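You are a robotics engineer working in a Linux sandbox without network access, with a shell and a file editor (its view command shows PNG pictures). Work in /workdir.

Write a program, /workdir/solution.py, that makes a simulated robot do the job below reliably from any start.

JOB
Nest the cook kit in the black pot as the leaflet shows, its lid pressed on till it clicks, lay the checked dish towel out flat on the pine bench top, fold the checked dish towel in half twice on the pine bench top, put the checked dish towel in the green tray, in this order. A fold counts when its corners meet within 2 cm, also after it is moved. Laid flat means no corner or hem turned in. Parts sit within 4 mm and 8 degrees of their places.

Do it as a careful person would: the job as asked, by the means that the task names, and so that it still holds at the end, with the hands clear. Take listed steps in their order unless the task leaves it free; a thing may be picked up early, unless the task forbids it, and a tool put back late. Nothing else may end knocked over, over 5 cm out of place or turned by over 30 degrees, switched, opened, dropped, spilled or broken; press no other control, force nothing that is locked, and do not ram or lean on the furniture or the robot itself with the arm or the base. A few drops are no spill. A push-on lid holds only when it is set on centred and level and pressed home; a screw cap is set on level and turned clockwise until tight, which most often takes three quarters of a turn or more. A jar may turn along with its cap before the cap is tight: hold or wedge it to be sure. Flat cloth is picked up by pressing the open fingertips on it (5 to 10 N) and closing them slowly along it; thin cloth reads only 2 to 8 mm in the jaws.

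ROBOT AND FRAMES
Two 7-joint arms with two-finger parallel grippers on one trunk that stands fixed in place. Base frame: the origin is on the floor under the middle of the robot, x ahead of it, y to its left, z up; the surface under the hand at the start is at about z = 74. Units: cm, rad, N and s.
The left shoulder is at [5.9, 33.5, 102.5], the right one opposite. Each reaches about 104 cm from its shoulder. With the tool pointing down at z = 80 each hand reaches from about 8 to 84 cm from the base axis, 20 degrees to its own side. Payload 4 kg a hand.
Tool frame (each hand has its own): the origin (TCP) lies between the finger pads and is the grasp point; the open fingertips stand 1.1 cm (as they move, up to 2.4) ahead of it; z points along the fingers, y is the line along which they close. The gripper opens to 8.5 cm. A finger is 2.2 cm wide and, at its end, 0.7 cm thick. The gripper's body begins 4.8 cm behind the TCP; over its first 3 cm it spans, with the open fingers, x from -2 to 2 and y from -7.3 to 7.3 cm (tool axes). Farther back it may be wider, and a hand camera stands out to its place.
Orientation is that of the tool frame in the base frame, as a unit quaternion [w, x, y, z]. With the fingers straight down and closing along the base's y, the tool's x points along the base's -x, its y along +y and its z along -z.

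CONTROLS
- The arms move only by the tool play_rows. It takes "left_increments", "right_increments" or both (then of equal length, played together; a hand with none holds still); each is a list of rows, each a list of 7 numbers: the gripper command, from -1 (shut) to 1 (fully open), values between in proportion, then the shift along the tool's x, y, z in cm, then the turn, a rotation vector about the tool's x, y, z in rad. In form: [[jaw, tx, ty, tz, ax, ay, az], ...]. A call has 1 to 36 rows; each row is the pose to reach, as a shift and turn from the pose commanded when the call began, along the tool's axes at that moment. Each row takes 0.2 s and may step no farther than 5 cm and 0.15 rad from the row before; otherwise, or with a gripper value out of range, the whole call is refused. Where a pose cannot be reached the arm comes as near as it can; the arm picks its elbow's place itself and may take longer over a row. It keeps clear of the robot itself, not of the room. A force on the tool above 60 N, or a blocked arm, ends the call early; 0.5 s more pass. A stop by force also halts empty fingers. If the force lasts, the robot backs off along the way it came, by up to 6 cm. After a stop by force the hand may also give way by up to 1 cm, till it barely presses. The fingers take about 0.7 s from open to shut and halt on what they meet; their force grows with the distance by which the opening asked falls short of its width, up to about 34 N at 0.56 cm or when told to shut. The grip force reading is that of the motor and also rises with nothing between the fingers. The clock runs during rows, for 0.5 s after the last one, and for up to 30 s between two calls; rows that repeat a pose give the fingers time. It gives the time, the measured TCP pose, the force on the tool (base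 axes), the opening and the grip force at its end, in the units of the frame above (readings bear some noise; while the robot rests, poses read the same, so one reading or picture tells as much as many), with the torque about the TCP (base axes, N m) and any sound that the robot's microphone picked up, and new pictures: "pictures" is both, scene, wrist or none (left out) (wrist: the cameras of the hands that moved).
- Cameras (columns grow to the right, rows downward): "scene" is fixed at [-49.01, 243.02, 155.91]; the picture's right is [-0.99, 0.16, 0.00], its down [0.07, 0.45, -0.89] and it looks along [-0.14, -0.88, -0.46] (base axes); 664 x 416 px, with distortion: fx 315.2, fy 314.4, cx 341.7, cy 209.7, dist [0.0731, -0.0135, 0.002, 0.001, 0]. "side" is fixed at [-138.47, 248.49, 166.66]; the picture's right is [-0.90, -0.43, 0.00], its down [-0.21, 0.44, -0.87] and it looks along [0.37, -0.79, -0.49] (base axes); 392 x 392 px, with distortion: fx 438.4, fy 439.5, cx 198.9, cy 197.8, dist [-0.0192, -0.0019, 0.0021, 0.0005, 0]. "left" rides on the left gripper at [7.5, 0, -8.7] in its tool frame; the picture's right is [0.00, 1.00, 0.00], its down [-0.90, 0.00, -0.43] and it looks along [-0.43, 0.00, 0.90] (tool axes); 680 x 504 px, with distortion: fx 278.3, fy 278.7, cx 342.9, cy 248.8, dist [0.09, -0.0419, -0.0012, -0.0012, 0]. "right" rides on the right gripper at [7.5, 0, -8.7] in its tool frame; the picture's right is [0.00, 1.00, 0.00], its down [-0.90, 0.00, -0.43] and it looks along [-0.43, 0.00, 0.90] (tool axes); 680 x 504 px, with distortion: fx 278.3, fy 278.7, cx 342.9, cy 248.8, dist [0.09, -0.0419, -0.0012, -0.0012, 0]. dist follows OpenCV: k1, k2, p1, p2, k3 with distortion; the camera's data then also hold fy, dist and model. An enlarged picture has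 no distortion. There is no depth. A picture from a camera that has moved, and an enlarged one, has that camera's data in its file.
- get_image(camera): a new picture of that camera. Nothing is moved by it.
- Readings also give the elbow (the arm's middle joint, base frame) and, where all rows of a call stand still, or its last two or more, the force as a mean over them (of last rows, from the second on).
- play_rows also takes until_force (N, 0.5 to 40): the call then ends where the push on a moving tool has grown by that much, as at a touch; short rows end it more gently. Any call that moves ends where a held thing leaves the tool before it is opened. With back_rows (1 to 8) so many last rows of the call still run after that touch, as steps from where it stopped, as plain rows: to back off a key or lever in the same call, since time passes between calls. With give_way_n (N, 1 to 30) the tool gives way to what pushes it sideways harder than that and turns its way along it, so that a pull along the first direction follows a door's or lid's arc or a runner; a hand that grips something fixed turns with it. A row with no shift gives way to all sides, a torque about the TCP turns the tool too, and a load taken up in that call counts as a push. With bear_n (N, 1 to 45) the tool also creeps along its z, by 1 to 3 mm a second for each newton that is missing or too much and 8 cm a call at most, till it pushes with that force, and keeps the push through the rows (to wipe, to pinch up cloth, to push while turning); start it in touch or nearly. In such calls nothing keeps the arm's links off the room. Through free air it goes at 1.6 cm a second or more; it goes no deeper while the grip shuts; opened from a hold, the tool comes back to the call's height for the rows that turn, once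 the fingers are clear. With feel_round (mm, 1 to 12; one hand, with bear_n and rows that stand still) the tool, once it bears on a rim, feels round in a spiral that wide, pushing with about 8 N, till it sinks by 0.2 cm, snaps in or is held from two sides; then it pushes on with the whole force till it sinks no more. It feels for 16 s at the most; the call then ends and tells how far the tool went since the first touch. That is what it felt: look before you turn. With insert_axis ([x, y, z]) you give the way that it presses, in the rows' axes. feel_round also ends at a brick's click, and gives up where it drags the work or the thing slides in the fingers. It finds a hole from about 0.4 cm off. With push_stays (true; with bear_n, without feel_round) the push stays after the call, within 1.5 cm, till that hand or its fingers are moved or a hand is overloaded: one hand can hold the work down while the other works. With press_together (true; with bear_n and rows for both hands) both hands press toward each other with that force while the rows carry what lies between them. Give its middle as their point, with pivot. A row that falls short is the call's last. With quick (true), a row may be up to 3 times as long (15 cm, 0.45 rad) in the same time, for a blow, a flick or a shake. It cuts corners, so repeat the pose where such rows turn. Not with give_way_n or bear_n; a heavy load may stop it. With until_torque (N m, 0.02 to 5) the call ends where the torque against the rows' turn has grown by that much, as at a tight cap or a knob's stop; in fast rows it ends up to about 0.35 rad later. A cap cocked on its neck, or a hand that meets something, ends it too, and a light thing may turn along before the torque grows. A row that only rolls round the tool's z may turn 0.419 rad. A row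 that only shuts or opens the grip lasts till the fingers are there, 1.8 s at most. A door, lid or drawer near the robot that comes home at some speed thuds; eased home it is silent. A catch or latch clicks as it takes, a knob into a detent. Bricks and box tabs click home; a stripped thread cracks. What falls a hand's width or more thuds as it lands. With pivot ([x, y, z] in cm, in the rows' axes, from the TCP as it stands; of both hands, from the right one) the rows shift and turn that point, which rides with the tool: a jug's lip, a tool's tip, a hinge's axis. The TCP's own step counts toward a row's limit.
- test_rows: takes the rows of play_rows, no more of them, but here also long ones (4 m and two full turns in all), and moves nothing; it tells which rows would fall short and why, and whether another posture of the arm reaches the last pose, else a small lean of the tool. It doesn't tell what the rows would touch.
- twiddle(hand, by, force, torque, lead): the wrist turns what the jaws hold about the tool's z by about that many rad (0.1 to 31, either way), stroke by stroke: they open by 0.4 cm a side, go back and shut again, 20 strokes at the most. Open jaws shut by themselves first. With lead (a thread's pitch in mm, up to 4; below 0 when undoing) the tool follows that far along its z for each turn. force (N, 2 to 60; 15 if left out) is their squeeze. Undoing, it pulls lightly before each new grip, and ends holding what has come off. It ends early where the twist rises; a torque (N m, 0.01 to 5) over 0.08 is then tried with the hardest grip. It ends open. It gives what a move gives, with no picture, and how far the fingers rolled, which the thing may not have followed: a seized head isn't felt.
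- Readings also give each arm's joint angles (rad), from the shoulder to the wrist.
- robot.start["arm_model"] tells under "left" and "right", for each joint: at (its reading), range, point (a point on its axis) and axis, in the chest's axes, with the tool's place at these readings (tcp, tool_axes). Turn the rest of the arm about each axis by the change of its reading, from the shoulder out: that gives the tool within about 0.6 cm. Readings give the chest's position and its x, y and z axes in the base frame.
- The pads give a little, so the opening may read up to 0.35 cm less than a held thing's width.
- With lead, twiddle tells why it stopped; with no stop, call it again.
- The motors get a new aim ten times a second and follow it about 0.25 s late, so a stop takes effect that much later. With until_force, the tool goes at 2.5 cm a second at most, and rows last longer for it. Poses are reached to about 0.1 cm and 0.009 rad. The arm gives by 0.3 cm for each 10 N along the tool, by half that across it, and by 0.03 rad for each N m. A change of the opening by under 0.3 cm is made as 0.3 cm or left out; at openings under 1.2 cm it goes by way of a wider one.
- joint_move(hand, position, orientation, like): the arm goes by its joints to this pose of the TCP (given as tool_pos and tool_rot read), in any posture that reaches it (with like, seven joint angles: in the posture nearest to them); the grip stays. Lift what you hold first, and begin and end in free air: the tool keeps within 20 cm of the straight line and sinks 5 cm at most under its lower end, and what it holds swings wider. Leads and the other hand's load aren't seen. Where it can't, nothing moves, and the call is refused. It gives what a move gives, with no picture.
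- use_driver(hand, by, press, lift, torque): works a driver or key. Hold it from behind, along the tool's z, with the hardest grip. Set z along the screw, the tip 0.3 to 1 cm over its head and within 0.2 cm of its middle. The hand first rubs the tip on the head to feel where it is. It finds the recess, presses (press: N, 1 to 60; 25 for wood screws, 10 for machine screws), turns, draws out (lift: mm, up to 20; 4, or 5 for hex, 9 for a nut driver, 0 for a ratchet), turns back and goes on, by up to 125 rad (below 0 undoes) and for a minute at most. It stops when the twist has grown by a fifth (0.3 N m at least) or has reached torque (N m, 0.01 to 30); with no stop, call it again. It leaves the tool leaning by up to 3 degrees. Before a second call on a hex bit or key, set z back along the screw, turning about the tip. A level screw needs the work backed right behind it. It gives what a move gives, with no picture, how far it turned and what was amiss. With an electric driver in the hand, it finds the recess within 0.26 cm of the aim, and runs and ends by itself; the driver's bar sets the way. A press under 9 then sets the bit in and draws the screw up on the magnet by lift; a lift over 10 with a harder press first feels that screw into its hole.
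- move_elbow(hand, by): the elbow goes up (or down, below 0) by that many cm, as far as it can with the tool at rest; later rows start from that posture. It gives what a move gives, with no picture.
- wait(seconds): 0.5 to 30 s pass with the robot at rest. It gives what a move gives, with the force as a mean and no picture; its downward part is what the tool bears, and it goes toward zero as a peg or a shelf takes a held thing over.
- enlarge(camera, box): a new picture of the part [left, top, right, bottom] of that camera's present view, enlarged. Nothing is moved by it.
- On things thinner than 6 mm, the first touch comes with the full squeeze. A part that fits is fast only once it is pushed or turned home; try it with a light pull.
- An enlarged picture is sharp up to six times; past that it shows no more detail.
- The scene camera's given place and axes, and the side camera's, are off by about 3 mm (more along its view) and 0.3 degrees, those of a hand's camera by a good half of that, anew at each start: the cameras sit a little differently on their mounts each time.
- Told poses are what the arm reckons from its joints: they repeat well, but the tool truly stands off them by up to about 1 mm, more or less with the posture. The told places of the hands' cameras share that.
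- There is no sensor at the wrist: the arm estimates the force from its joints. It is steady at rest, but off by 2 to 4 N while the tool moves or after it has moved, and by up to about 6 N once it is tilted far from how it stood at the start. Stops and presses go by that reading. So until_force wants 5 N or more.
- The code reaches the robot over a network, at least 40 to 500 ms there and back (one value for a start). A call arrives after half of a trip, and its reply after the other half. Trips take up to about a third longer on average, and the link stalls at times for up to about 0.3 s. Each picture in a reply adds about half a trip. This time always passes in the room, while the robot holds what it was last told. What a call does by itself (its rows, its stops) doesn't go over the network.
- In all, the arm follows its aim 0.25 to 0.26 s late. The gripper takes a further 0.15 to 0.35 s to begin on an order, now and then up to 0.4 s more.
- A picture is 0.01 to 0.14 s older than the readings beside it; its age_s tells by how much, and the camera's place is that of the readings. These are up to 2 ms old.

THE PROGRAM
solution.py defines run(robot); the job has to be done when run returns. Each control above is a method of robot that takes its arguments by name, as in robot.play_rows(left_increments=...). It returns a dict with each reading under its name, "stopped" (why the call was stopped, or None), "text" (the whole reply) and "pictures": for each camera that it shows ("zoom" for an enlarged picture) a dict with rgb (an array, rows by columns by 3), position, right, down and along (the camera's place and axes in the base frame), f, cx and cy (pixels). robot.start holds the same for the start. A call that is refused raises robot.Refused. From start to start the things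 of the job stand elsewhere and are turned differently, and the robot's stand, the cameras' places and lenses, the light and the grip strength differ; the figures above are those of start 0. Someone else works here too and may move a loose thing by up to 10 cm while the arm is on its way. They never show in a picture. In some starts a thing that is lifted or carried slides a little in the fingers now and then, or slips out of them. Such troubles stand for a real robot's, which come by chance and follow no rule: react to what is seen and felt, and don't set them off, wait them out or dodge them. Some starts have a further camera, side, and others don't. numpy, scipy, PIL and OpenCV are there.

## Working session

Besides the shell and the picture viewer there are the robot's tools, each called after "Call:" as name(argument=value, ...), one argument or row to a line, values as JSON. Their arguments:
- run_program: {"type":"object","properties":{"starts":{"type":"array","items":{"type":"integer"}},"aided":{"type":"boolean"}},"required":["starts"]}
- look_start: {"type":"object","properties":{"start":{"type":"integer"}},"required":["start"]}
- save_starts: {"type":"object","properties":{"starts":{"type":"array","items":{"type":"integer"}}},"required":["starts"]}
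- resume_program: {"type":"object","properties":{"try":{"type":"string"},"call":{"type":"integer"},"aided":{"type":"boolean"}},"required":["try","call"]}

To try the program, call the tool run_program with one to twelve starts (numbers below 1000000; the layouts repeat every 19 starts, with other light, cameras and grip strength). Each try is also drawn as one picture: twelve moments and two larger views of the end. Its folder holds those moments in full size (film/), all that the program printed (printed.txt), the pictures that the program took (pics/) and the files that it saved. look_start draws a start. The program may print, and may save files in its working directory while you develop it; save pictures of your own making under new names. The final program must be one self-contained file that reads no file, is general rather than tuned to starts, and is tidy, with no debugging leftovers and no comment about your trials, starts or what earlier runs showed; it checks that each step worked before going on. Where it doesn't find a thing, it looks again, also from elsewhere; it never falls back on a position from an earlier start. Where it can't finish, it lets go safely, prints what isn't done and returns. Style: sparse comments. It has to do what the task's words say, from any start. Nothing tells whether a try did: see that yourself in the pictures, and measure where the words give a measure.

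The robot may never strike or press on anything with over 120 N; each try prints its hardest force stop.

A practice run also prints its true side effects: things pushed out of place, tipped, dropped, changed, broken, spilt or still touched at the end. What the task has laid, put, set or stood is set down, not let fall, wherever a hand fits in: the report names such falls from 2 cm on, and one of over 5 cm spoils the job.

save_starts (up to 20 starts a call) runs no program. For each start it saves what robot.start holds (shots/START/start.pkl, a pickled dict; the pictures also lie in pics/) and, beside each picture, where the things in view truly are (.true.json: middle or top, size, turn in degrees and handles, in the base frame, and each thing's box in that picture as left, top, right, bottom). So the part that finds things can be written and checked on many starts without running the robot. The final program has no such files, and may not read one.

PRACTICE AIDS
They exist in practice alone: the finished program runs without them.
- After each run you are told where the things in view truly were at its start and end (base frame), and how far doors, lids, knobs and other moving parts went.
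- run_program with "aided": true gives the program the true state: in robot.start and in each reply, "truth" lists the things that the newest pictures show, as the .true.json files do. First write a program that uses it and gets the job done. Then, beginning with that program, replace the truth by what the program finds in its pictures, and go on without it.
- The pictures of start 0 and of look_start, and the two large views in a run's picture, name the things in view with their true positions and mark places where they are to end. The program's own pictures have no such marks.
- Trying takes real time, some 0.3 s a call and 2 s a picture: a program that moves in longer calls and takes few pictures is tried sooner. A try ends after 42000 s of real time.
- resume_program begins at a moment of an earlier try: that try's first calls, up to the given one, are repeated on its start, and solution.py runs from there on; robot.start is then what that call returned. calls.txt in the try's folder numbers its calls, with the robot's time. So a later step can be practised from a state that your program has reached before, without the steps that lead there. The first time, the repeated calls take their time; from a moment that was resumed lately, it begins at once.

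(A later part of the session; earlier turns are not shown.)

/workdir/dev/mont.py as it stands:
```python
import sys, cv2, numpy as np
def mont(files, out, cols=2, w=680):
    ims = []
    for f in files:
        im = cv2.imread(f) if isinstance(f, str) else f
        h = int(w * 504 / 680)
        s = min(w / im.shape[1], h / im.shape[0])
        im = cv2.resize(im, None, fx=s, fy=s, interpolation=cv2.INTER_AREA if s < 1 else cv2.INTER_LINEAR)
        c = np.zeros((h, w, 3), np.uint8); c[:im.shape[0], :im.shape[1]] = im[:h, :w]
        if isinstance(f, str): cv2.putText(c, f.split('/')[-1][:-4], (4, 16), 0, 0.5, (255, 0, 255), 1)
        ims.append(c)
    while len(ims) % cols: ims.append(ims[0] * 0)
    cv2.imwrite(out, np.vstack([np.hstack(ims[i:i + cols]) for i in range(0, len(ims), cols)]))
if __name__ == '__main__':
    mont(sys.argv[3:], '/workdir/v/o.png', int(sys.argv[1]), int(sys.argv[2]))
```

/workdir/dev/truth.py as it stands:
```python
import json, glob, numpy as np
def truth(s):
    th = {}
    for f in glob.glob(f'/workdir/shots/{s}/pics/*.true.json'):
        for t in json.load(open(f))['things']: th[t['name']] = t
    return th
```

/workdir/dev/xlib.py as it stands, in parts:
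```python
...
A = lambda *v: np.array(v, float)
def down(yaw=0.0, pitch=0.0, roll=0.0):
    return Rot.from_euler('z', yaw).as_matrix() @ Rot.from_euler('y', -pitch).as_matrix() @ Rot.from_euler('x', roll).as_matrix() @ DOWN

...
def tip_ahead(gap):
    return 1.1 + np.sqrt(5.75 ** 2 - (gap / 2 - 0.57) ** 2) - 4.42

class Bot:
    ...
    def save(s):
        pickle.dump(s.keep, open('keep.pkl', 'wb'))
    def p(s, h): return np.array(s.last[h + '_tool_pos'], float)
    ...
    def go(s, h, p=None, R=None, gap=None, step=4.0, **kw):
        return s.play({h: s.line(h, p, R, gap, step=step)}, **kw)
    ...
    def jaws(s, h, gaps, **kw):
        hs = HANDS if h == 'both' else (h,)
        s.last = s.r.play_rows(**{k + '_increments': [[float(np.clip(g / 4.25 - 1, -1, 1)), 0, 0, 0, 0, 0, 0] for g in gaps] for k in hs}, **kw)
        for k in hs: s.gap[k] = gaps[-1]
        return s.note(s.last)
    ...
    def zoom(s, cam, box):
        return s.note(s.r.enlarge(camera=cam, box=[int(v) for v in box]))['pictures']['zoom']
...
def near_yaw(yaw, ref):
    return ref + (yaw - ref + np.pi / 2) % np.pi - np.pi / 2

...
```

Call:
run_program(
  starts=[0],
  aided=true,
)

```text
start 0: the program ran to its end; ended at 126 s after 72 calls; force stops 0; side effects: none; picture: runs/019_start0/film.png
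truly, at the start (base frame, cm): windscreen ring middle [52.5, 23.5, 77.7], turned -90.0 degrees; brass dish middle [31.0, 20.2, 75.9], turned 76.0 degrees; purple can stove middle [41.5, 24.5, 77.2], turned -90.0 degrees; orange flame cover middle [41.3, 7.5, 76.7], turned -90.0 degrees; white fuel measure middle [42.2, 14.9, 75.7], turned 149.0 degrees; billy lid middle [29.2, 8.0, 76.3], turned -14.0 degrees; checked dish towel middle [44.8, -21.9, 76.7], its own corners [[47.0, -34.4, 74.1], [41.2, -24.8, 74.1], [51.6, -10.4, 74.1], [45.3, -27.0, 80.6]], 15% lying open; pine bench top top [61.5, -20.5, 74.0], turned 90.0 degrees; camp tray top [40.0, -56.0, 74.4], turned -93.0 degrees; black billy pot middle [52.3, 8.8, 78.8], turned -90.0 degrees; cook kit board middle [42.5, 16.0, 75.0], turned -90.0 degrees; cook kit leaflet middle [90.4, -24.8, 87.3], turned -90.0 degrees
truly, at the end (base frame, cm): windscreen ring middle [53.7, 2.6, 78.0], turned -100.0 degrees; brass dish middle [53.6, 2.6, 76.2], turned 68.0 degrees; purple can stove middle [49.3, 10.0, 77.8], turned -167.0 degrees; orange flame cover middle [53.6, 2.6, 77.2], turned -84.0 degrees; billy lid middle [53.7, 2.6, 83.5], turned -9.0 degrees; checked dish towel middle [44.8, -21.9, 76.7], its own corners [[47.0, -34.4, 74.1], [41.2, -24.8, 74.1], [51.6, -10.4, 74.1], [45.3, -27.0, 80.6]], 15% lying open; pine bench top top [61.5, -20.5, 74.0], turned 90.0 degrees; camp tray top [40.0, -56.0, 74.4], turned -93.0 degrees; black billy pot middle [53.6, 2.6, 78.8], turned -100.0 degrees; cook kit board middle [42.6, 15.9, 75.0], turned -90.0 degrees; cook kit leaflet middle [90.4, -24.8, 87.3], turned -90.0 degrees
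, -0.4, 6.3] [41.62, 24.44, 80.58]  []
 up 48.4 4.75 13.1 [0.1, -0.2, -0.4] [41.5, 24.5, 85.11] stopped in row 3 (left hand): the held thing left  []
   [41.5, 24.5, 81.3] 0
   [51.9, 8.9, 85.3] 13
 down 51.9 4.75 19.2 [-0.6, 1.5, 1.3] [52.36, 8.9, 89.05] stopped in row 3 (left hand): the force on the too []
   [51.8, 8.9, 85.3] 14 aim 80.52093624751316
 release 53.9 5.36 0.0 [0.0, 0.1, 0.6] [52.3, 8.91, 89.17]  []
   [49.2, 10.0, 77.8] 90 [53.5  2.4 78.8]
orange flame cover 60.0 3.01 0.0 [0.1, -0.1, 2.1] [41.25, 7.48, 79.69]  []
 grip 61.6 1.37 34.4 [0.1, -0.2, 2.0] [41.25, 7.49, 79.71]  []
 up 63.1 1.37 33.5 [0.4, 0.3, -0.5] [41.38, 7.52, 88.45]  []
   [41.4, 7.5, 85.5] 0
   [53.5, 2.4, 85.4] 0
 down 68.8 1.37 34.1 [-0.5, -0.9, 0.6] [53.47, 2.38, 82.0]  []
   [53.5, 2.4, 79.0] 0 aim 82.52992173859784
 release 71.0 1.96 0.0 [-0.4, -0.1, 0.2] [53.45, 2.39, 82.18]  []
   [53.5, 2.5, 77.2] 0 [53.5  2.4 78.8]
white fuel measure 78.5 4.19 0.0 [0.4, 0.4, 0.2] [42.13, 14.94, 77.9]  []
 grip 79.8 2.75 19.0 [1.2, -0.4, 1.2] [42.24, 14.91, 77.9]  []
 up 81.4 2.75 18.9 [0.6, 0.7, 0.0] [42.16, 14.92, 86.72]  []
   [42.2, 14.9, 84.5] 0
   [53.6, 2.4, 84.4] 0
 down 86.3 2.75 19.2 [0.5, 0.5, 1.9] [53.52, 2.42, 82.33]  []
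   [53.6, 2.4, 80.2] 0 aim 82.86978031210344
 release 88.5 3.37 0.0 [-0.2, 0.5, 0.0] [53.53, 2.41, 82.56]  []
   [53.6, 2.4, 78.4] 0 [53.5  2.4 78.8]
billy lid 96.8 4.03 0.0 [-1.0, 0.2, 1.1] [29.23, 8.1, 78.91]  []
 grip 98.4 2.16 33.5 [0.2, -0.4, 2.6] [29.21, 8.05, 78.93]  []
 up 100.0 2.16 33.8 [0.1, -0.7, -0.5] [29.17, 8.0, 87.67]  []
   [29.2, 8.0, 85.1] 0
   [53.6, 2.4, 85.0] 0
 touch 104.6 2.16 33.8 [-1.0, 1.1, 1.4] [53.52, 2.36, 86.14] stopped in row 6 (left hand): the force on the too []
 press 121.8 2.12 34.4 [-3.9, -0.1, 9.9] [53.76, 2.53, 85.99]  []
elbow: [38.1, 26.99, 129.01]
right_tool_pos: [50.26, -20.65, 102.24]
right_tool_rot: [0.001, 0.0, 1.0, 0.0]
right_force: [-1.3, -1.0, -2.0]
right_mean force: [-1.36, -0.99, -1.95]
right_moment: [0.12, -0.28, -0.15]
right_finger_gap: 8.51
right_grip_force: 0.0
right_joint angles: [-0.328, 0.569, -1.011, 1.435, 0.483, 1.4, 2.449]
right_elbow: [26.81, -40.89, 138.2]
left joints allow a turn about the tool's z of: [1.047, -6.283]
the left tool went since the first touch: [0.22, 0.16, -0.11]
chest position: [-0.01, -0.0, 102.47]
chest axes: [[1.0, 0.0, 0.0003], [0.0, 1.0, 0.0], [-0.0003, 0.0, 1.0]]
 release 123.6 2.68 0.1 [0.8, 0.7, 1.8] [53.73, 2.52, 86.02]  []
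   [53.7, 2.6, 83.5] 0 [53.6  2.6 78.8]
```

```bash
cd /workdir && head -n 24 runs/019_start0/printed.txt | cut -c1-220; ls runs/019_start0/pics/*.png | wc -l;  python3 dev/mont.py 5 380 $(ls runs/019_start0/pics/*.png | tail -n +5 | head -n 20)
```

```text
windscreen ring 4.1 6.44 0.0 [-1.7, -1.0, 6.9] [52.54, 23.5, 81.22]  []
 grip 6.1 7.92 0.0 [-0.6, -0.8, 1.3] [52.52, 23.5, 81.25]  []
 up 7.5 7.88 0.1 [-0.4, 0.3, 0.4] [52.5, 23.6, 89.31]  []
   [52.5, 23.6, 85.8] 0
   [52.3, 8.9, 86.0] 0
 down 13.6 7.92 0.0 [-0.7, 0.4, 3.5] [52.3, 8.71, 83.43] stopped in row 18 (left hand): the force on the to []
   [52.3, 8.8, 79.9] 0 aim 80.98552262892471
 release 15.8 7.24 1.0 [0.7, -0.8, 3.4] [52.34, 8.74, 83.65]  []
   [52.4, 8.8, 78.0] 0 [52.3  8.9 78.8]
brass dish 23.6 4.61 0.0 [-0.1, 0.7, 0.8] [31.01, 20.13, 78.22]  []
 grip 25.2 6.35 0.0 [-0.1, 0.5, 1.1] [31.02, 20.16, 78.21]  []
 up 26.7 6.35 0.1 [0.7, -0.2, -1.0] [31.05, 20.16, 86.97]  []
   [31.1, 20.1, 84.6] 0
   [52.3, 9.0, 84.7] 0
 down 34.3 6.35 0.0 [1.6, -0.6, 1.3] [52.28, 8.91, 80.72] stopped in row 18 (left hand): the force on the to []
   [52.3, 8.9, 78.4] 0 aim 78.32996226401659
 release 37.1 5.63 0.1 [0.8, 0.8, 0.6] [52.28, 8.87, 80.82]  []
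   [52.3, 8.8, 76.2] 0 [52.3  8.9 78.8]
purple can stove 45.9 7.04 0.1 [0.1, 0.0, 1.1] [41.57, 24.49, 80.27]  []
 grip 47.4 5.08 21.2 [1.0, -0.4, 6.3] [41.62, 24.44, 80.58]  []
 up 48.4 4.75 13.1 [0.1, -0.2, -0.4] [41.5, 24.5, 85.11] stopped in row 3 (left hand): the held thing left  []
   [41.5, 24.5, 81.3] 0
   [51.9, 8.9, 85.3] 13
 down 51.9 4.75 19.2 [-0.6, 1.5, 1.3] [52.36, 8.9, 89.05] stopped in row 3 (left hand): the force on the too []
40
```

View /workdir/v/o.png

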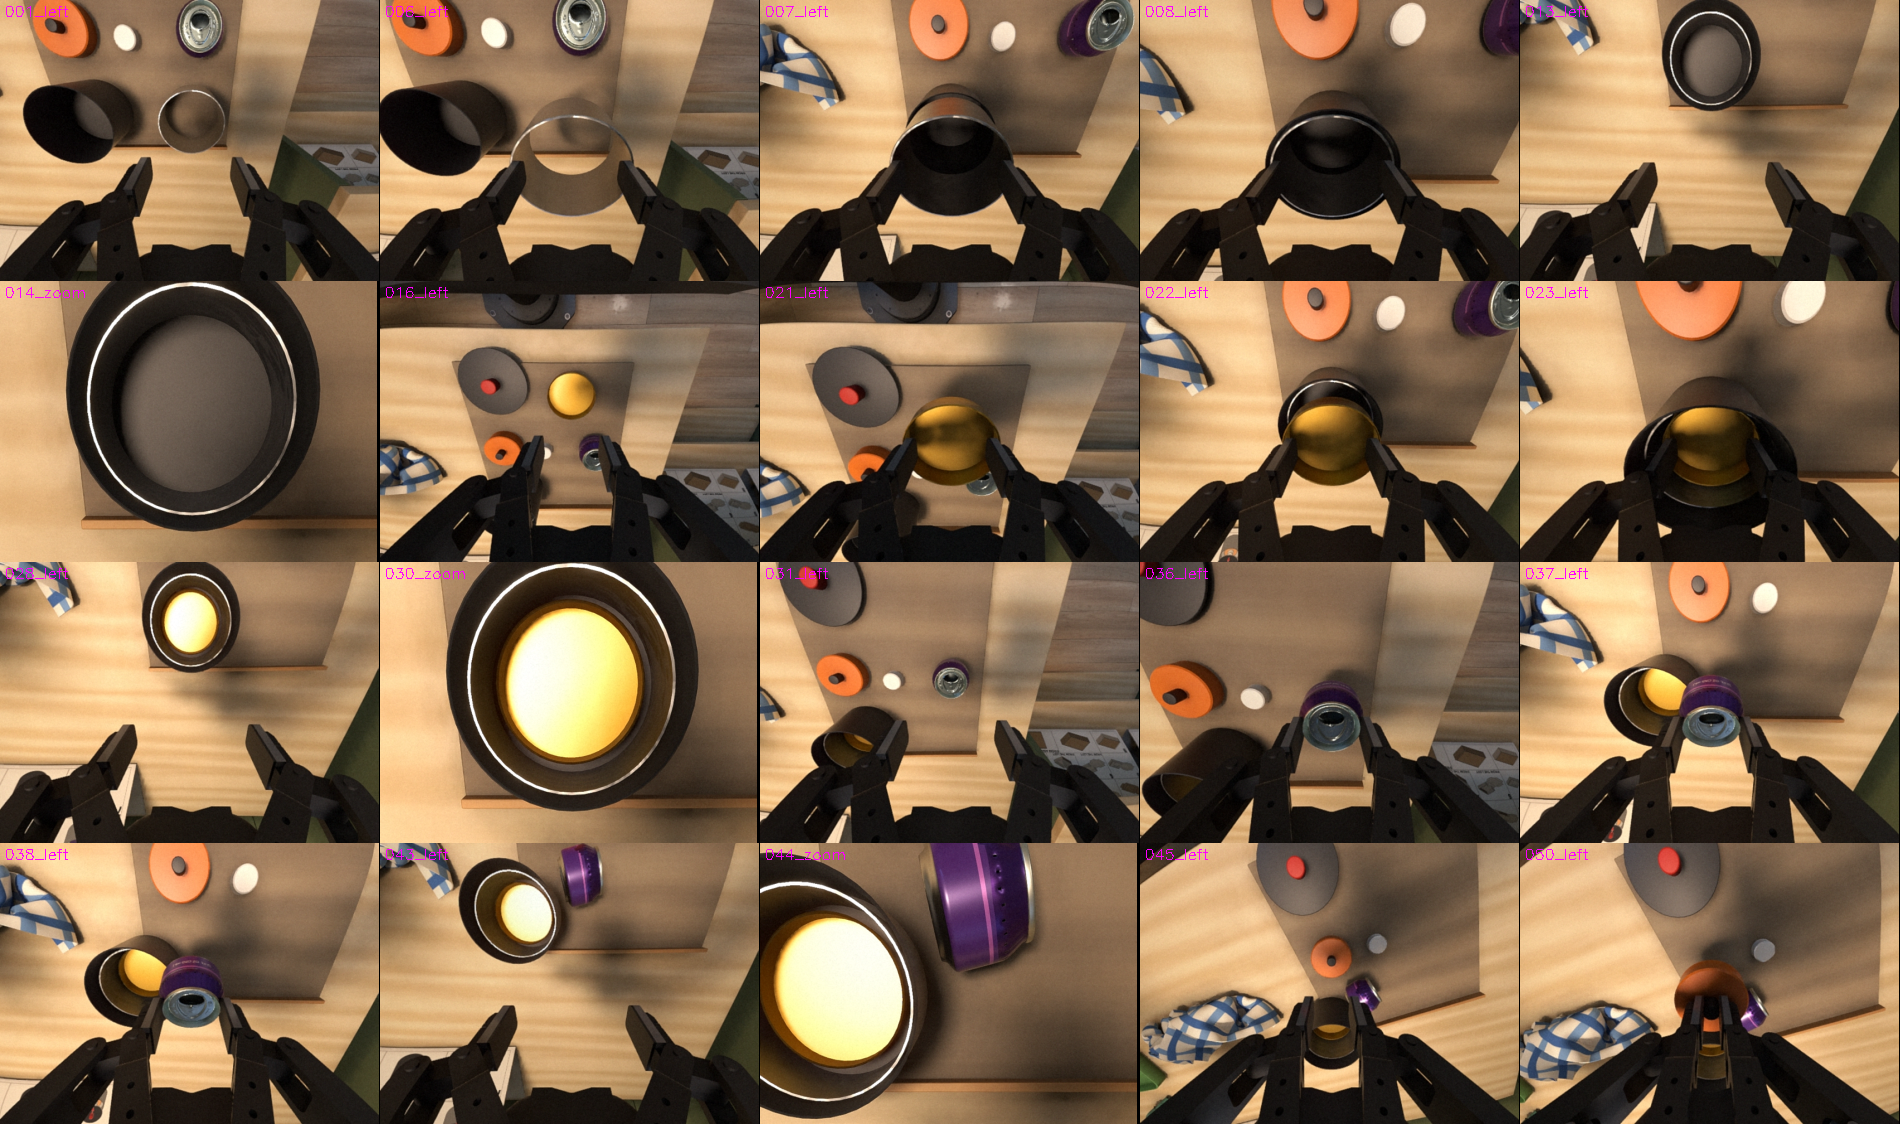

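```bash
cd /workdir && python3 dev/mont.py 2 900 runs/019_start0/pics/{006_left,008_left,021_left,023_left}.png; sed -n 1,12p runs/019_start0/calls.txt
```

```text
1 1.7 s play_rows
2 2.9 s play_rows
3 4.1 s play_rows
4 6.1 s play_rows
5 7.5 s play_rows
6 9.3 s play_rows
7 13.6 s play_rows
8 14.4 s play_rows
9 15.8 s play_rows
10 17.0 s play_rows
11 18.5 s play_rows
12 18.6 s enlarge
```

View /workdir/v/o.png

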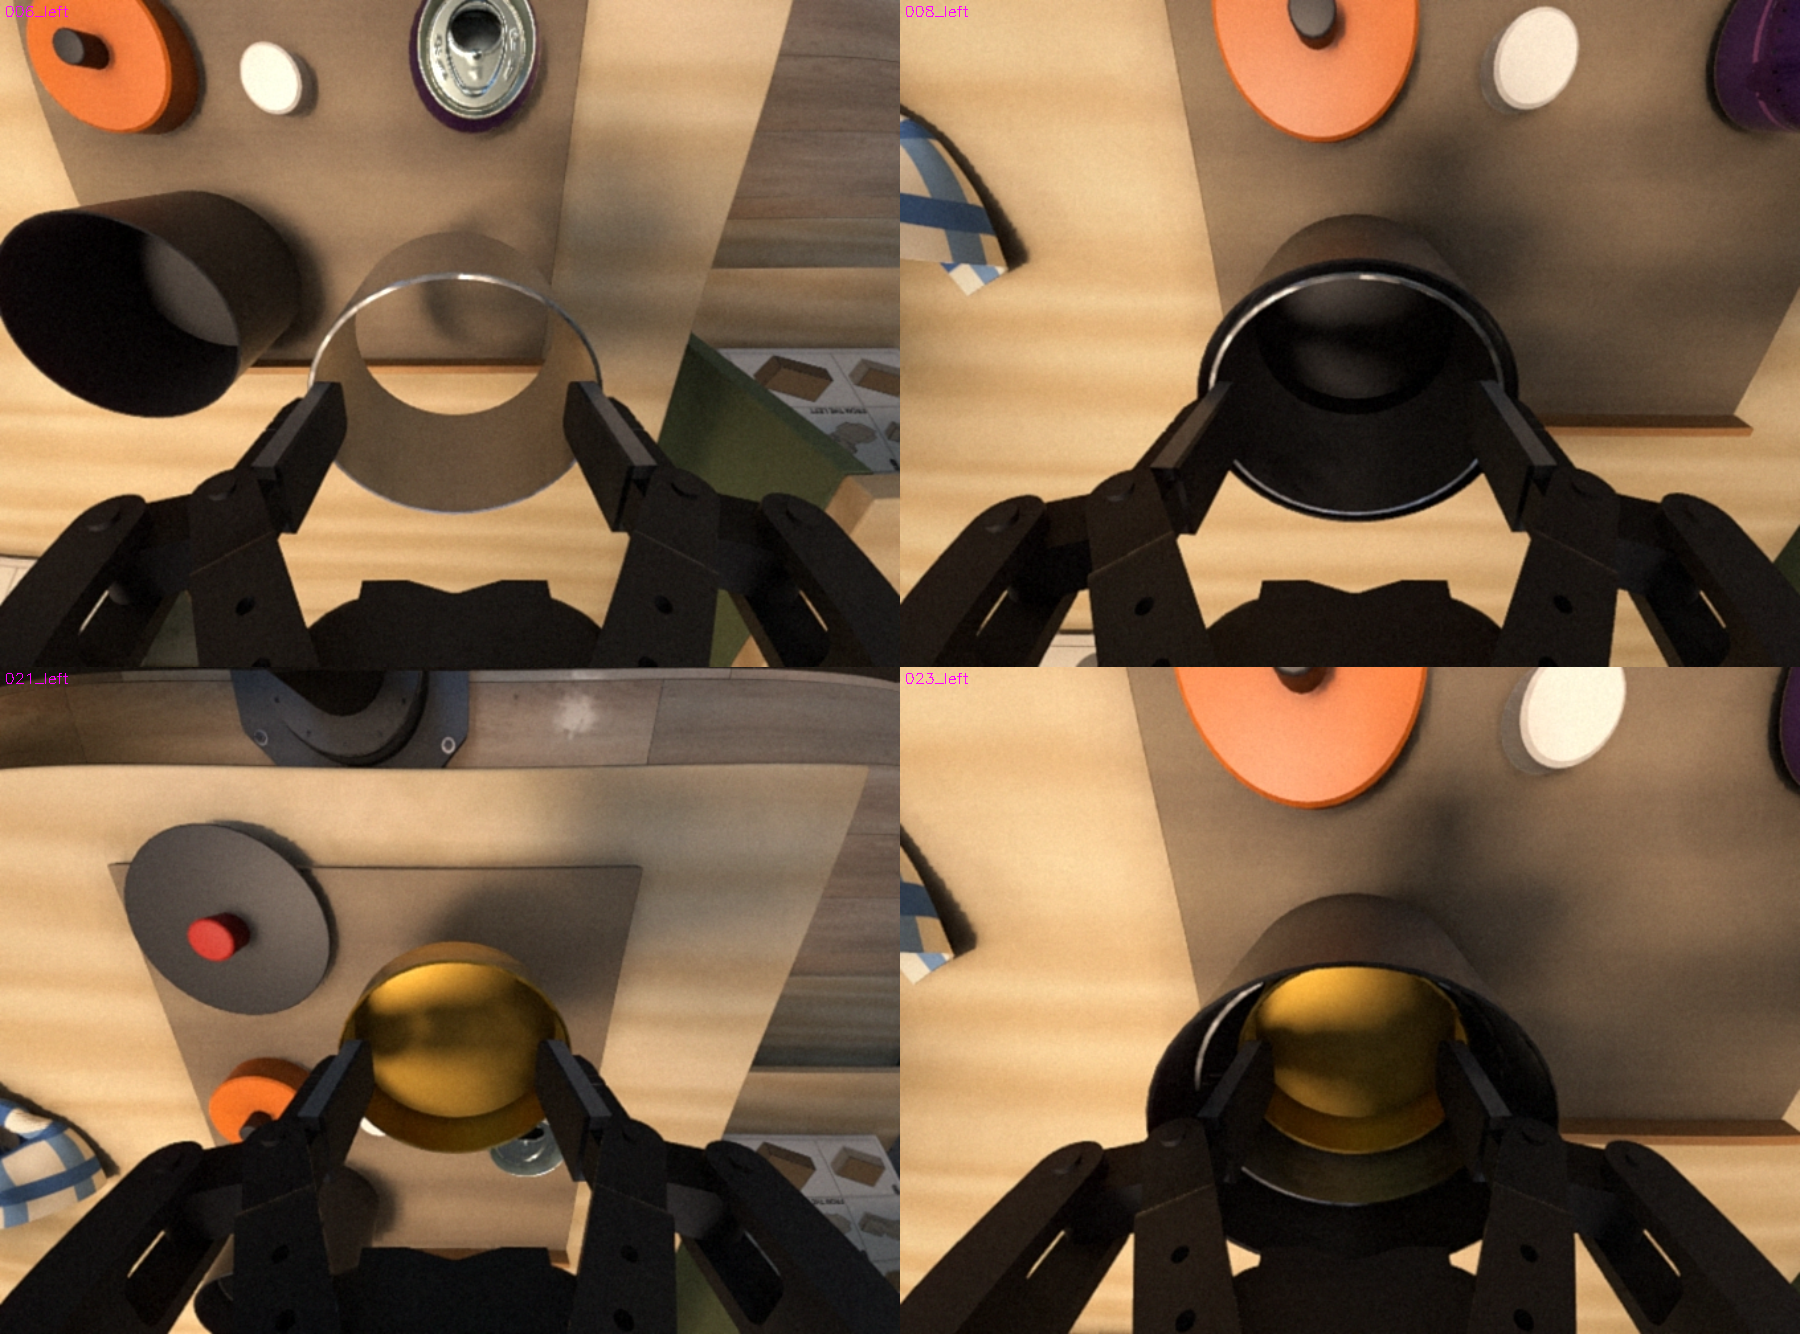

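```bash
cd /workdir && cat > dev/t.py <<'EOF'

def run(robot):
    b = Bot(robot)
    h = 'left'
    T = lambda n: np.array(b.truth[n]['centre'])
    def g(tag):
        l = b.last; print(tag, l['time'], l['left_finger_gap'], l['left_grip_force'], l['left_force'], l['left_tool_pos'], (l['stopped'] or '')[:70], [x for x in l['text'].split('\n') if not x.startswith(('left_', 'right', 'chest', 'time', 'left joints', 'stopped'))])
    plan = [('windscreen ring', 80.5, 1.65, 5.4, 6.9, 6.4, 5.6, 75.2),
            ('brass dish', 76.9, 0.5, 4.6, 6.1, 5.7, 2.0, 75.2),
            ('purple can stove', 79.4, 0.55, 6.2, 4.4, 4.8, 4.5, 75.35),
            ('orange flame cover', 78.5, 1.3, 3.0, 0.0, 1.4, 3.6, 78.0),
            ('white fuel measure', 76.5, 1.0, 4.2, 2.4, 2.8, 1.6, 80.2),
            ('billy lid', 77.7, 1.2, 4.0, 0.0, 2.2, 2.8, 82.0)]
    yaw = 0.0
    for name, top, depth, g0, g1, gn, H, seat in plan:
        c = T(name); pot = T('black billy pot')
        if 'measure' in name or 'cover' in name:
            d = pot - c; yaw = near_yaw(np.arctan2(d[1], d[0]), 0.5)
        else: yaw = 0.0
        R = down(yaw)
        b.go(h, A(c[0], c[1], 92), R, g0, pictures='wrist')
        c = T(name)
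        z = top - depth + tip_ahead(gn)
        b.go(h, A(c[0], c[1], z + 2.5), R, g0)
        b.go(h, A(c[0], c[1], z), R, g0, step=1.2); g(name)
        b.jaws(h, [g1] * 2); g(' grip')
        lift = 83.7 - 74.9
        for k in range(2):
            b.go(h, A(c[0], c[1], z + lift), step=2.5, pictures='wrist'); g(' up'); print('  ', b.truth[name]['centre'], b.truth[name]['tilt'])
            if not b.last['stopped']: break
        b.go(h, A(pot[0], pot[1], z + lift), step=2.5, pictures='wrist'); print('  ', b.truth[name]['centre'], b.truth[name]['tilt'])
        zs = z + seat - 74.9
        if 'lid' in name:
            b.go(h, A(pot[0], pot[1], zs - 0.6), step=0.4, until_force=6, pictures='wrist'); g(' touch'); print('  ', b.truth[name]['centre'], b.truth[name]['tilt'])
            for f in (10, 20, 30, 44):
                b.jaws(h, [0] * 10, bear_n=f, pictures='wrist'); g(' press'); print('  ', b.truth[name]['centre'], b.truth[name]['tilt'])
            b.go(h, b.p(h) + A(0, 0, 1.5), step=0.5, pictures='wrist'); g(' pull'); print('  ', b.truth[name]['centre'], T('black billy pot'))
            b.go(h, b.p(h) - A(0, 0, 1.7), step=0.5, until_force=5); g(' back')
        else:
            b.go(h, A(pot[0], pot[1], zs - 0.8), step=0.4, until_force=5, pictures='wrist'); g(' down'); print('  ', b.truth[name]['centre'], b.truth[name]['tilt'], 'aim', zs)
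        gap = b.last['left_finger_gap']
        b.jaws(h, [gap + (0.6 if g0 > g1 else -1.0)] * 2); g(' release')
        b.go(h, A(pot[0], pot[1], 92))
        b.go(h, A(pot[0] + 7.5, pot[1], 92), down(0), 8.5, pictures='wrist'); print('  ', b.truth[name]['centre'], b.truth[name]['tilt'], T('black billy pot'))
        b.zoom('left', [230, 0, 450, 220])
    b.save()
EOF
cat dev/xlib.py dev/t.py > solution.py
```

```text
(no output)
```

Call:
run_program(
  starts=[0],
  aided=true,
)

```text
start 0: the program ran to its end; ended at 126 s after 72 calls; force stops 0; side effects: none; picture: runs/020_start0/film.png
truly, at the start (base frame, cm): windscreen ring middle [52.5, 23.5, 77.7], turned -90.0 degrees; brass dish middle [31.0, 20.2, 75.9], turned 76.0 degrees; purple can stove middle [41.5, 24.5, 77.2], turned -90.0 degrees; orange flame cover middle [41.3, 7.5, 76.7], turned -90.0 degrees; white fuel measure middle [42.2, 14.9, 75.7], turned 149.0 degrees; billy lid middle [29.2, 8.0, 76.3], turned -14.0 degrees; checked dish towel middle [44.8, -21.9, 76.7], its own corners [[47.0, -34.4, 74.1], [41.2, -24.8, 74.1], [51.6, -10.4, 74.1], [45.3, -27.0, 80.6]], 15% lying open; pine bench top top [61.5, -20.5, 74.0], turned 90.0 degrees; camp tray top [40.0, -56.0, 74.4], turned -93.0 degrees; black billy pot middle [52.3, 8.8, 78.8], turned -90.0 degrees; cook kit board middle [42.5, 16.0, 75.0], turned -90.0 degrees; cook kit leaflet middle [90.4, -24.8, 87.3], turned -90.0 degrees
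truly, at the end (base frame, cm): windscreen ring middle [52.5, 8.6, 78.0], turned -90.0 degrees; brass dish middle [52.6, 8.5, 76.2], turned 76.0 degrees; purple can stove middle [52.4, 8.7, 77.7], turned -90.0 degrees; orange flame cover middle [52.4, 8.6, 79.7], turned -90.0 degrees; billy lid middle [52.4, 8.6, 83.4], turned -13.0 degrees; checked dish towel middle [44.8, -21.9, 76.7], its own corners [[47.0, -34.4, 74.1], [41.2, -24.8, 74.1], [51.6, -10.4, 74.1], [45.3, -27.0, 80.6]], 15% lying open; pine bench top top [61.5, -20.5, 74.0], turned 90.0 degrees; camp tray top [40.0, -56.0, 74.4], turned -93.0 degrees; black billy pot middle [52.4, 8.6, 78.8], turned -89.0 degrees; cook kit board middle [42.5, 16.0, 75.0], turned -90.0 degrees; cook kit leaflet middle [90.4, -24.8, 87.3], turned -90.0 degrees
6, 24.54, 89.81]  []
   [41.6, 24.5, 85.9] 0
   [52.3, 8.8, 85.9] 0
 down 54.3 4.75 18.5 [-0.1, 0.9, 1.7] [52.24, 8.8, 81.53] stopped in row 23 (left hand): the force on the tool changed by as muc []
   [52.3, 8.8, 77.6] 0 aim 81.4310182535009
 release 55.5 5.36 0.1 [0.0, 0.9, 1.6] [52.26, 8.81, 81.53]  []
   [52.3, 8.8, 77.7] 0 [52.3  8.8 78.8]
orange flame cover 63.9 3.04 0.1 [1.3, 0.6, 1.3] [41.29, 7.44, 79.63]  []
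 grip 65.3 1.37 33.0 [0.9, 0.3, 0.7] [41.33, 7.53, 79.64]  []
 up 66.9 1.37 33.7 [0.1, -0.2, 0.8] [41.28, 7.46, 88.5]  []
   [41.3, 7.5, 85.5] 0
   [52.4, 8.8, 85.4] 0
 down 72.7 1.37 33.7 [0.2, -0.3, 1.3] [52.29, 8.7, 82.65] stopped in row 17 (left hand): the force on the tool changed by as muc []
   [52.3, 8.7, 79.7] 0 aim 82.7285302469414
 release 74.1 1.96 0.0 [0.0, -0.1, 0.7] [52.29, 8.7, 82.65]  []
   [52.3, 8.7, 79.7] 0 [52.3  8.8 78.8]
white fuel measure 81.4 4.25 0.0 [-0.1, 0.9, 0.1] [42.2, 14.99, 77.85]  []
 grip 83.2 2.81 19.2 [-0.2, 0.9, 0.2] [42.2, 14.99, 77.88]  []
 up 85.3 2.81 19.1 [-0.1, 0.2, 0.0] [42.17, 14.85, 86.63]  []
   [42.2, 14.8, 84.5] 0
   [52.3, 8.8, 84.5] 0
 down 90.0 2.81 19.4 [-0.2, -0.2, 1.9] [52.35, 8.77, 83.06] stopped in row 11 (left hand): the force on the tool changed by as muc []
   [52.4, 8.8, 80.9] 0 aim 83.16978031210343
 release 91.4 3.4 0.0 [0.9, -1.1, 1.4] [52.23, 8.8, 83.07]  []
   [52.3, 8.8, 80.9] 0 [52.3  8.8 78.8]
billy lid 100.0 3.96 0.1 [0.9, 0.4, 0.3] [29.25, 7.93, 78.98]  []
 grip 101.6 2.16 33.3 [0.6, 0.4, 0.3] [29.24, 7.91, 78.97]  []
 up 103.2 2.16 34.4 [1.6, 1.0, 0.3] [29.2, 7.93, 87.71]  []
   [29.2, 7.9, 85.0] 0
   [52.2, 8.9, 85.0] 0
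 touch 108.4 2.16 33.9 [1.0, -0.9, 1.8] [52.27, 8.76, 86.18] stopped in row 6 (left hand): the force on the tool changed by as much []
   [52.2, 8.8, 83.5] 0
 press 111.0 2.16 34.1 [0.1, 0.2, 9.6] [52.33, 8.71, 86.16]  []
   [52.3, 8.7, 83.5] 0
 press 113.7 2.16 34.3 [-2.1, 1.2, 18.6] [52.35, 8.71, 85.98]  ['heard: snap']
   [52.3, 8.7, 83.4] 0
 press 116.3 2.12 33.5 [-2.2, 2.6, 30.4] [52.47, 8.68, 85.33]  []
   [52.3, 8.7, 83.4] 0
 press 118.9 2.12 33.6 [-5.1, 4.8, 42.4] [52.52, 8.63, 85.29]  []
   [52.4, 8.6, 83.4] 0
 pull 120.2 2.12 33.9 [0.6, 0.4, 18.1] [52.53, 8.64, 85.33]  []
   [52.4, 8.6, 83.4] [52.4  8.6 78.8]
 back 121.3 2.12 33.9 [-1.4, 1.0, 2.7] [52.46, 8.65, 85.31] stopped in row 2 (left hand): the force on the tool changed by as much []
 release 122.7 2.75 0.1 [0.7, 1.1, 1.1] [52.61, 8.62, 85.32]  []
   [52.4, 8.6, 83.4] 0 [52.4  8.6 78.8]
```

```bash
cd /workdir && head -n 28 runs/020_start0/printed.txt | cut -c1-220; python3 dev/mont.py 3 500 $(ls runs/020_start0/pics/*zoom.png)
```

```text
windscreen ring 4.3 5.44 0.1 [-1.0, 0.5, 0.4] [52.53, 23.52, 80.65]  []
 grip 5.9 6.91 0.1 [-0.3, -1.2, 1.8] [52.55, 23.52, 80.69]  []
 up 7.2 6.91 0.0 [0.8, 0.2, 0.7] [52.44, 23.53, 89.44]  []
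   [52.5, 23.5, 86.6] 1
   [52.4, 8.8, 86.5] 1
 down 14.4 6.84 0.0 [0.6, 1.2, 2.3] [52.35, 8.76, 81.18] stopped in row 24 (left hand): the force on the tool changed by as muc []
   [52.4, 8.8, 78.0] 0 aim 80.94327683584606
 release 15.9 5.83 0.1 [0.9, 1.0, 1.5] [52.35, 8.76, 81.18]  []
   [52.4, 8.8, 78.0] 0 [52.3  8.8 78.8]
brass dish 23.4 4.64 0.0 [0.6, 0.8, 1.9] [31.08, 20.15, 78.39]  []
 grip 24.9 6.12 0.0 [0.2, 1.3, 1.9] [31.06, 20.15, 78.36]  []
 up 26.3 6.12 0.1 [0.1, 0.5, -1.5] [31.0, 20.31, 87.14]  []
   [30.9, 20.3, 84.7] 1
   [52.3, 8.8, 84.8] 1
 down 33.6 6.12 0.0 [1.0, -0.1, 2.2] [52.34, 8.71, 80.69] stopped in row 19 (left hand): the force on the tool changed by as muc []
   [52.3, 8.7, 78.3] 1 aim 78.65864565963656
 release 35.0 5.11 0.0 [1.1, -0.3, 1.3] [52.34, 8.71, 80.68]  []
   [52.5, 8.6, 76.2] 0 [52.3  8.8 78.8]
purple can stove 43.2 6.19 0.0 [0.5, 0.7, 0.3] [41.45, 24.51, 81.02]  []
 grip 44.8 4.75 19.3 [0.4, 0.7, 0.6] [41.44, 24.51, 81.06]  []
 up 46.1 4.75 18.4 [-0.1, 0.2, 0.7] [41.56, 24.54, 89.81]  []
   [41.6, 24.5, 85.9] 0
   [52.3, 8.8, 85.9] 0
 down 54.3 4.75 18.5 [-0.1, 0.9, 1.7] [52.24, 8.8, 81.53] stopped in row 23 (left hand): the force on the tool changed by as muc []
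   [52.3, 8.8, 77.6] 0 aim 81.4310182535009
 release 55.5 5.36 0.1 [0.0, 0.9, 1.6] [52.26, 8.81, 81.53]  []
   [52.3, 8.8, 77.7] 0 [52.3  8.8 78.8]
orange flame cover 63.9 3.04 0.1 [1.3, 0.6, 1.3] [41.29, 7.44, 79.63]  []
```

View /workdir/v/o.png

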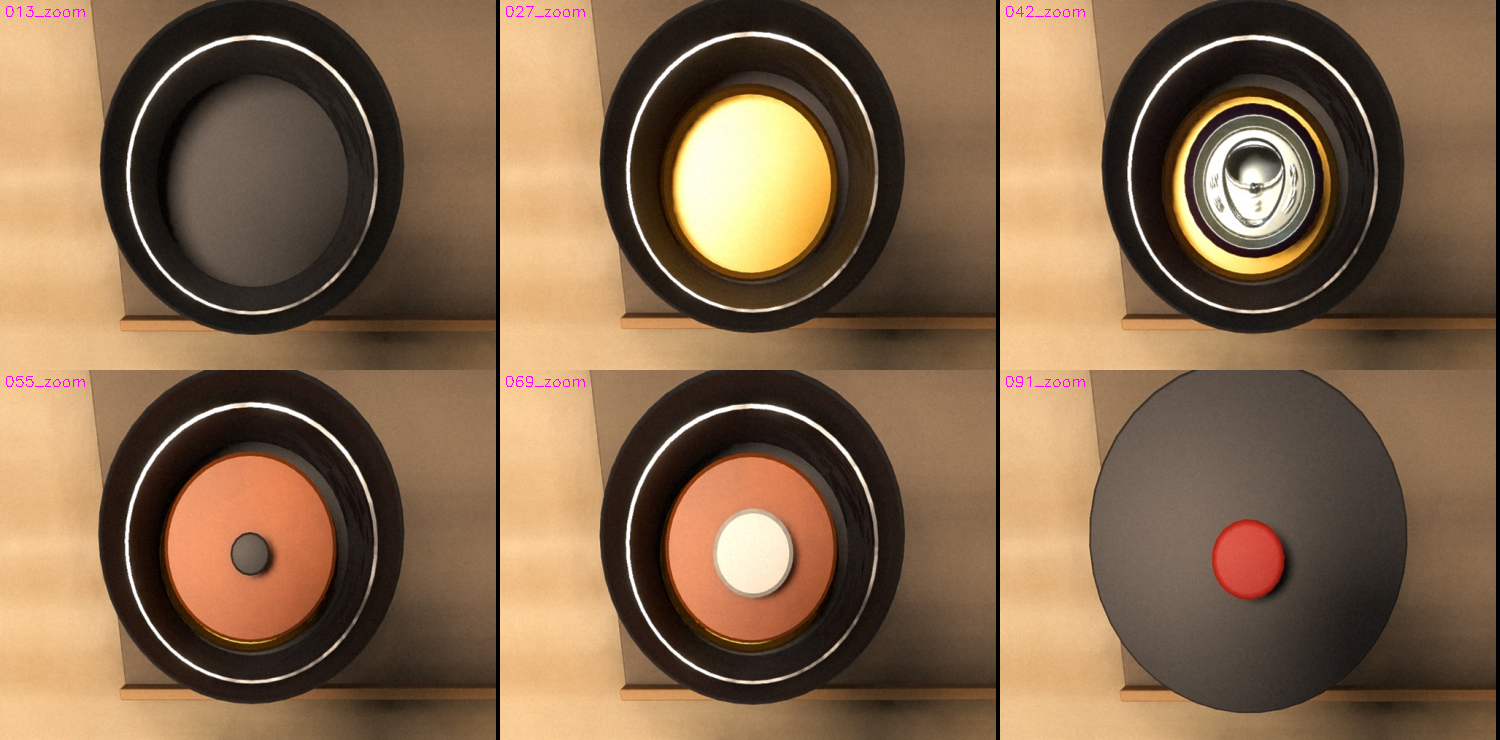

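```bash
cd /workdir && cat > /tmp/a.py <<'EOF'
import sys; sys.path.insert(0,'dev')
from truth import truth
import numpy as np, pickle
for s in range(19):
    t=truth(s); b=np.array(t['cook kit board']['centre'][:2])
    out=[f"{s:2d} d={b-[42.5,16]}"]
    for n in ['windscreen ring','brass dish','purple can stove','orange flame cover','white fuel measure','billy lid']:
        if n in t:
            c=np.array(t[n]['centre'][:2]); out.append(f"{n.split()[-1][:4]} {np.round(c-b,0).astype(int)} y{t[n]['yaw']:.0f} r{np.linalg.norm(c-[5.9,33.5]):.0f}")
    tr=t['camp tray']; out.append(f"tray {tr['top'][:2]} {tr['yaw']:.0f}")
    print(' | '.join(out))
p=pickle.load(open('shots/0/start.pkl','rb'))
print(p.keys()); print({k:(v if k!='rgb' else v.shape) for k,v in p['pictures']['left'].items()})
k=pickle.load(open('runs/020_start0/keep.pkl','rb'))
z=[e for e in k if 'zoom' in e['pictures']][0]
print({k:(v if k!='rgb' else v.shape) for k,v in z['pictures']['zoom'].items()})
EOF
python3 /tmp/a.py
```

```text
 0 d=[0. 0.] | ring [10  8] y-90 r48 | dish [-12   4] y76 r28 | stov [-1  8] y-90 r37 | cove [-1 -8] y-90 r44 | meas [ 0 -1] y149 r41 | lid [-13  -8] y-14 r35 | tray [40.0, -56.0] -93
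 1 d=[5. 5.] | ring [10  8] y-90 r52 | dish [-13  12] y-20 r29 | stov [-2 10] y144 r40 | cove [-1 -8] y-90 r46 | meas [ 1 -1] y-54 r45 | lid [-13  -6] y75 r35 | tray [47.2, -41.7] -77
 2 d=[10. 10.] | ring [10 11] y12 r56 | dish [-13   8] y-15 r34 | stov [-3  8] y-1 r43 | cove [-1 -8] y-90 r48 | meas [-2  0] y-90 r45 | lid [-14  -7] y-70 r36 | tray [49.7, -48.4] -88
 3 d=[ 0. 15.] | ring [10 11] y-74 r47 | dish [-11   6] y25 r26 | stov [-1  8] y-90 r36 | cove [-1 -8] y-90 r37 | meas [-1  2] y-104 r36 | lid [-11  -6] y-90 r27 | tray [41.5, -42.3] -98
 4 d=[5. 0.] | ring [ 9 10] y-166 r51 | dish [-14  10] y-19 r28 | stov [-1  8] y-90 r42 | cove [-1 -8] y-90 r48 | meas [-1  2] y73 r44 | lid [-11  -6] y-90 r38 | tray [48.4, -55.3] -91
 5 d=[0. 5.] | ring [9 6] y-4 r46 | dish [-15   6] y163 r23 | stov [-1  8] y-90 r36 | cove [-1 -8] y-90 r41 | meas [-2  0] y-90 r37 | lid [-11  -6] y-90 r31 | tray [41.6, -48.5] -73
 6 d=[0. 0.] | ring [10  6] y-166 r48 | dish [-13  11] y143 r24 | stov [-1  8] y-90 r37 | cove [-1 -8] y-90 r44 | meas [-2  0] y-90 r39 | lid [-11  -6] y-90 r35 | tray [43.7, -54.5] -82
 7 d=[5. 0.] | ring [11 12] y85 r53 | dish [-15   6] y-146 r29 | stov [ 0 12] y-131 r42 | cove [-1 -8] y-90 r48 | meas [-1 -2] y114 r45 | lid [-11  -6] y-90 r38 | tray [46.7, -57.7] -91
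 8 d=[ 0. 15.] | ring [10  8] y-90 r47 | dish [-13  12] y-130 r25 | stov [-2 11] y83 r36 | cove [-1 -8] y-90 r37 | meas [ 1 -1] y157 r38 | lid [-11  -6] y-90 r27 | tray [41.8, -34.6] -89
 9 d=[0. 5.] | ring [10  8] y-90 r47 | dish [-13  11] y140 r23 | stov [-1  8] y-90 r36 | cove [-1 -8] y-90 r41 | meas [-5 -1] y167 r34 | lid [-14  -6] y-2 r29 | tray [43.2, -50.5] -96
10 d=[10.  0.] | ring [10  8] y-90 r57 | dish [-10   7] y88 r38 | stov [-1  8] y-90 r46 | cove [-1 -7] y11 r52 | meas [-2  0] y-90 r48 | lid [-11  -6] y-90 r42 | tray [52.7, -47.8] -100
11 d=[0. 5.] | ring [10 12] y109 r47 | dish [-13  10] y162 r23 | stov [-1  8] y-90 r36 | cove [-1 -8] y-90 r41 | meas [9 2] y-73 r47 | lid [-11  -8] y-90 r32 | tray [40.3, -44.9] -87
12 d=[ 5. 10.] | ring [ 8 11] y-174 r50 | dish [-14  10] y102 r28 | stov [-3  8] y-94 r39 | cove [-1 -8] y-90 r43 | meas [-2  0] y-90 r40 | lid [-13  -8] y55 r32 | tray [45.4, -42.5] -94
13 d=[0. 5.] | ring [10  8] y-90 r47 | dish [-16  10] y-48 r21 | stov [-3  6] y-108 r34 | cove [-1 -8] y-90 r41 | meas [ 2 -1] y-86 r40 | lid [-12  -8] y93 r32 | tray [40.3, -46.8] -95
14 d=[0. 5.] | ring [9 5] y93 r46 | dish [-11   8] y-90 r26 | stov [-1  8] y-90 r36 | cove [-1 -8] y-90 r41 | meas [-3  0] y110 r35 | lid [-14  -7] y154 r30 | tray [42.7, -43.9] -104
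15 d=[0. 0.] | ring [11 12] y-176 r48 | dish [-16   8] y73 r23 | stov [-2  8] y-15 r36 | cove [-1 -8] y-90 r44 | meas [2 0] y4 r42 | lid [-11  -6] y-90 r35 | tray [42.0, -48.1] -80
16 d=[0. 5.] | ring [10  8] y-90 r47 | dish [-11   9] y138 r26 | stov [ 1 10] y-90 r38 | cove [-1 -8] y-90 r41 | meas [-2  0] y-90 r37 | lid [-11  -6] y-90 r31 | tray [43.0, -43.5] -80
17 d=[ 5. 10.] | ring [9 4] y177 r50 | dish [-12   5] y14 r30 | stov [-1  8] y-90 r41 | cove [-1 -8] y-90 r43 | meas [-4  2] y-100 r38 | lid [-11  -6] y-90 r33 | tray [44.6, -40.5] -91
18 d=[ 0. 10.] | ring [11 11] y-139 r47 | dish [-12  10] y127 r24 | stov [-1  8] y-90 r36 | cove [-1 -8] y-90 r39 | meas [7 1] y-150 r44 | lid [-15  -8] y-96 r27 | tray [42.2, -45.6] -85
dict_keys(['stopped', 'text', 'time', 'left_tool_pos', 'left_tool_rot', 'left_force', 'left_moment', 'left_finger_gap', 'left_grip_force', 'left_joint angles', 'left_elbow', 'right_tool_pos', 'right_tool_rot', 'right_force', 'right_moment', 'right_finger_gap', 'right_grip_force', 'right_joint angles', 'right_elbow', 'chest position', 'chest axes', 'pictures', 'arm_model'])
{'position': array([ 42.88,  20.1 , 109.73]), 'right': array([-9.e-04,  1.e+00, -2.e-04]), 'down': array([9.024e-01, 9.000e-04, 4.309e-01]), 'along': array([ 4.309e-01,  3.000e-04, -9.024e-01]), 'f': 278.3, 'cx': 342.9, 'cy': 248.8, 'fy': 278.7, 'dist': array([ 0.09  , -0.0419, -0.0012, -0.0012,  0.    ]), 'model': 'radial', 'age_s': 0.013, 'rgb': (504, 680, 3)}
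{'position': array([ 52.25,   8.81, 100.72]), 'right': array([-2.e-03,  1.e+00, -2.e-04]), 'down': array([0.9037, 0.0019, 0.4283]), 'along': array([ 4.283e-01,  8.000e-04, -9.037e-01]), 'f': 674.2, 'cx': 346.3, 'cy': 575.2, 'age_s': 0.03, 'rgb': (507, 680, 3)}
```

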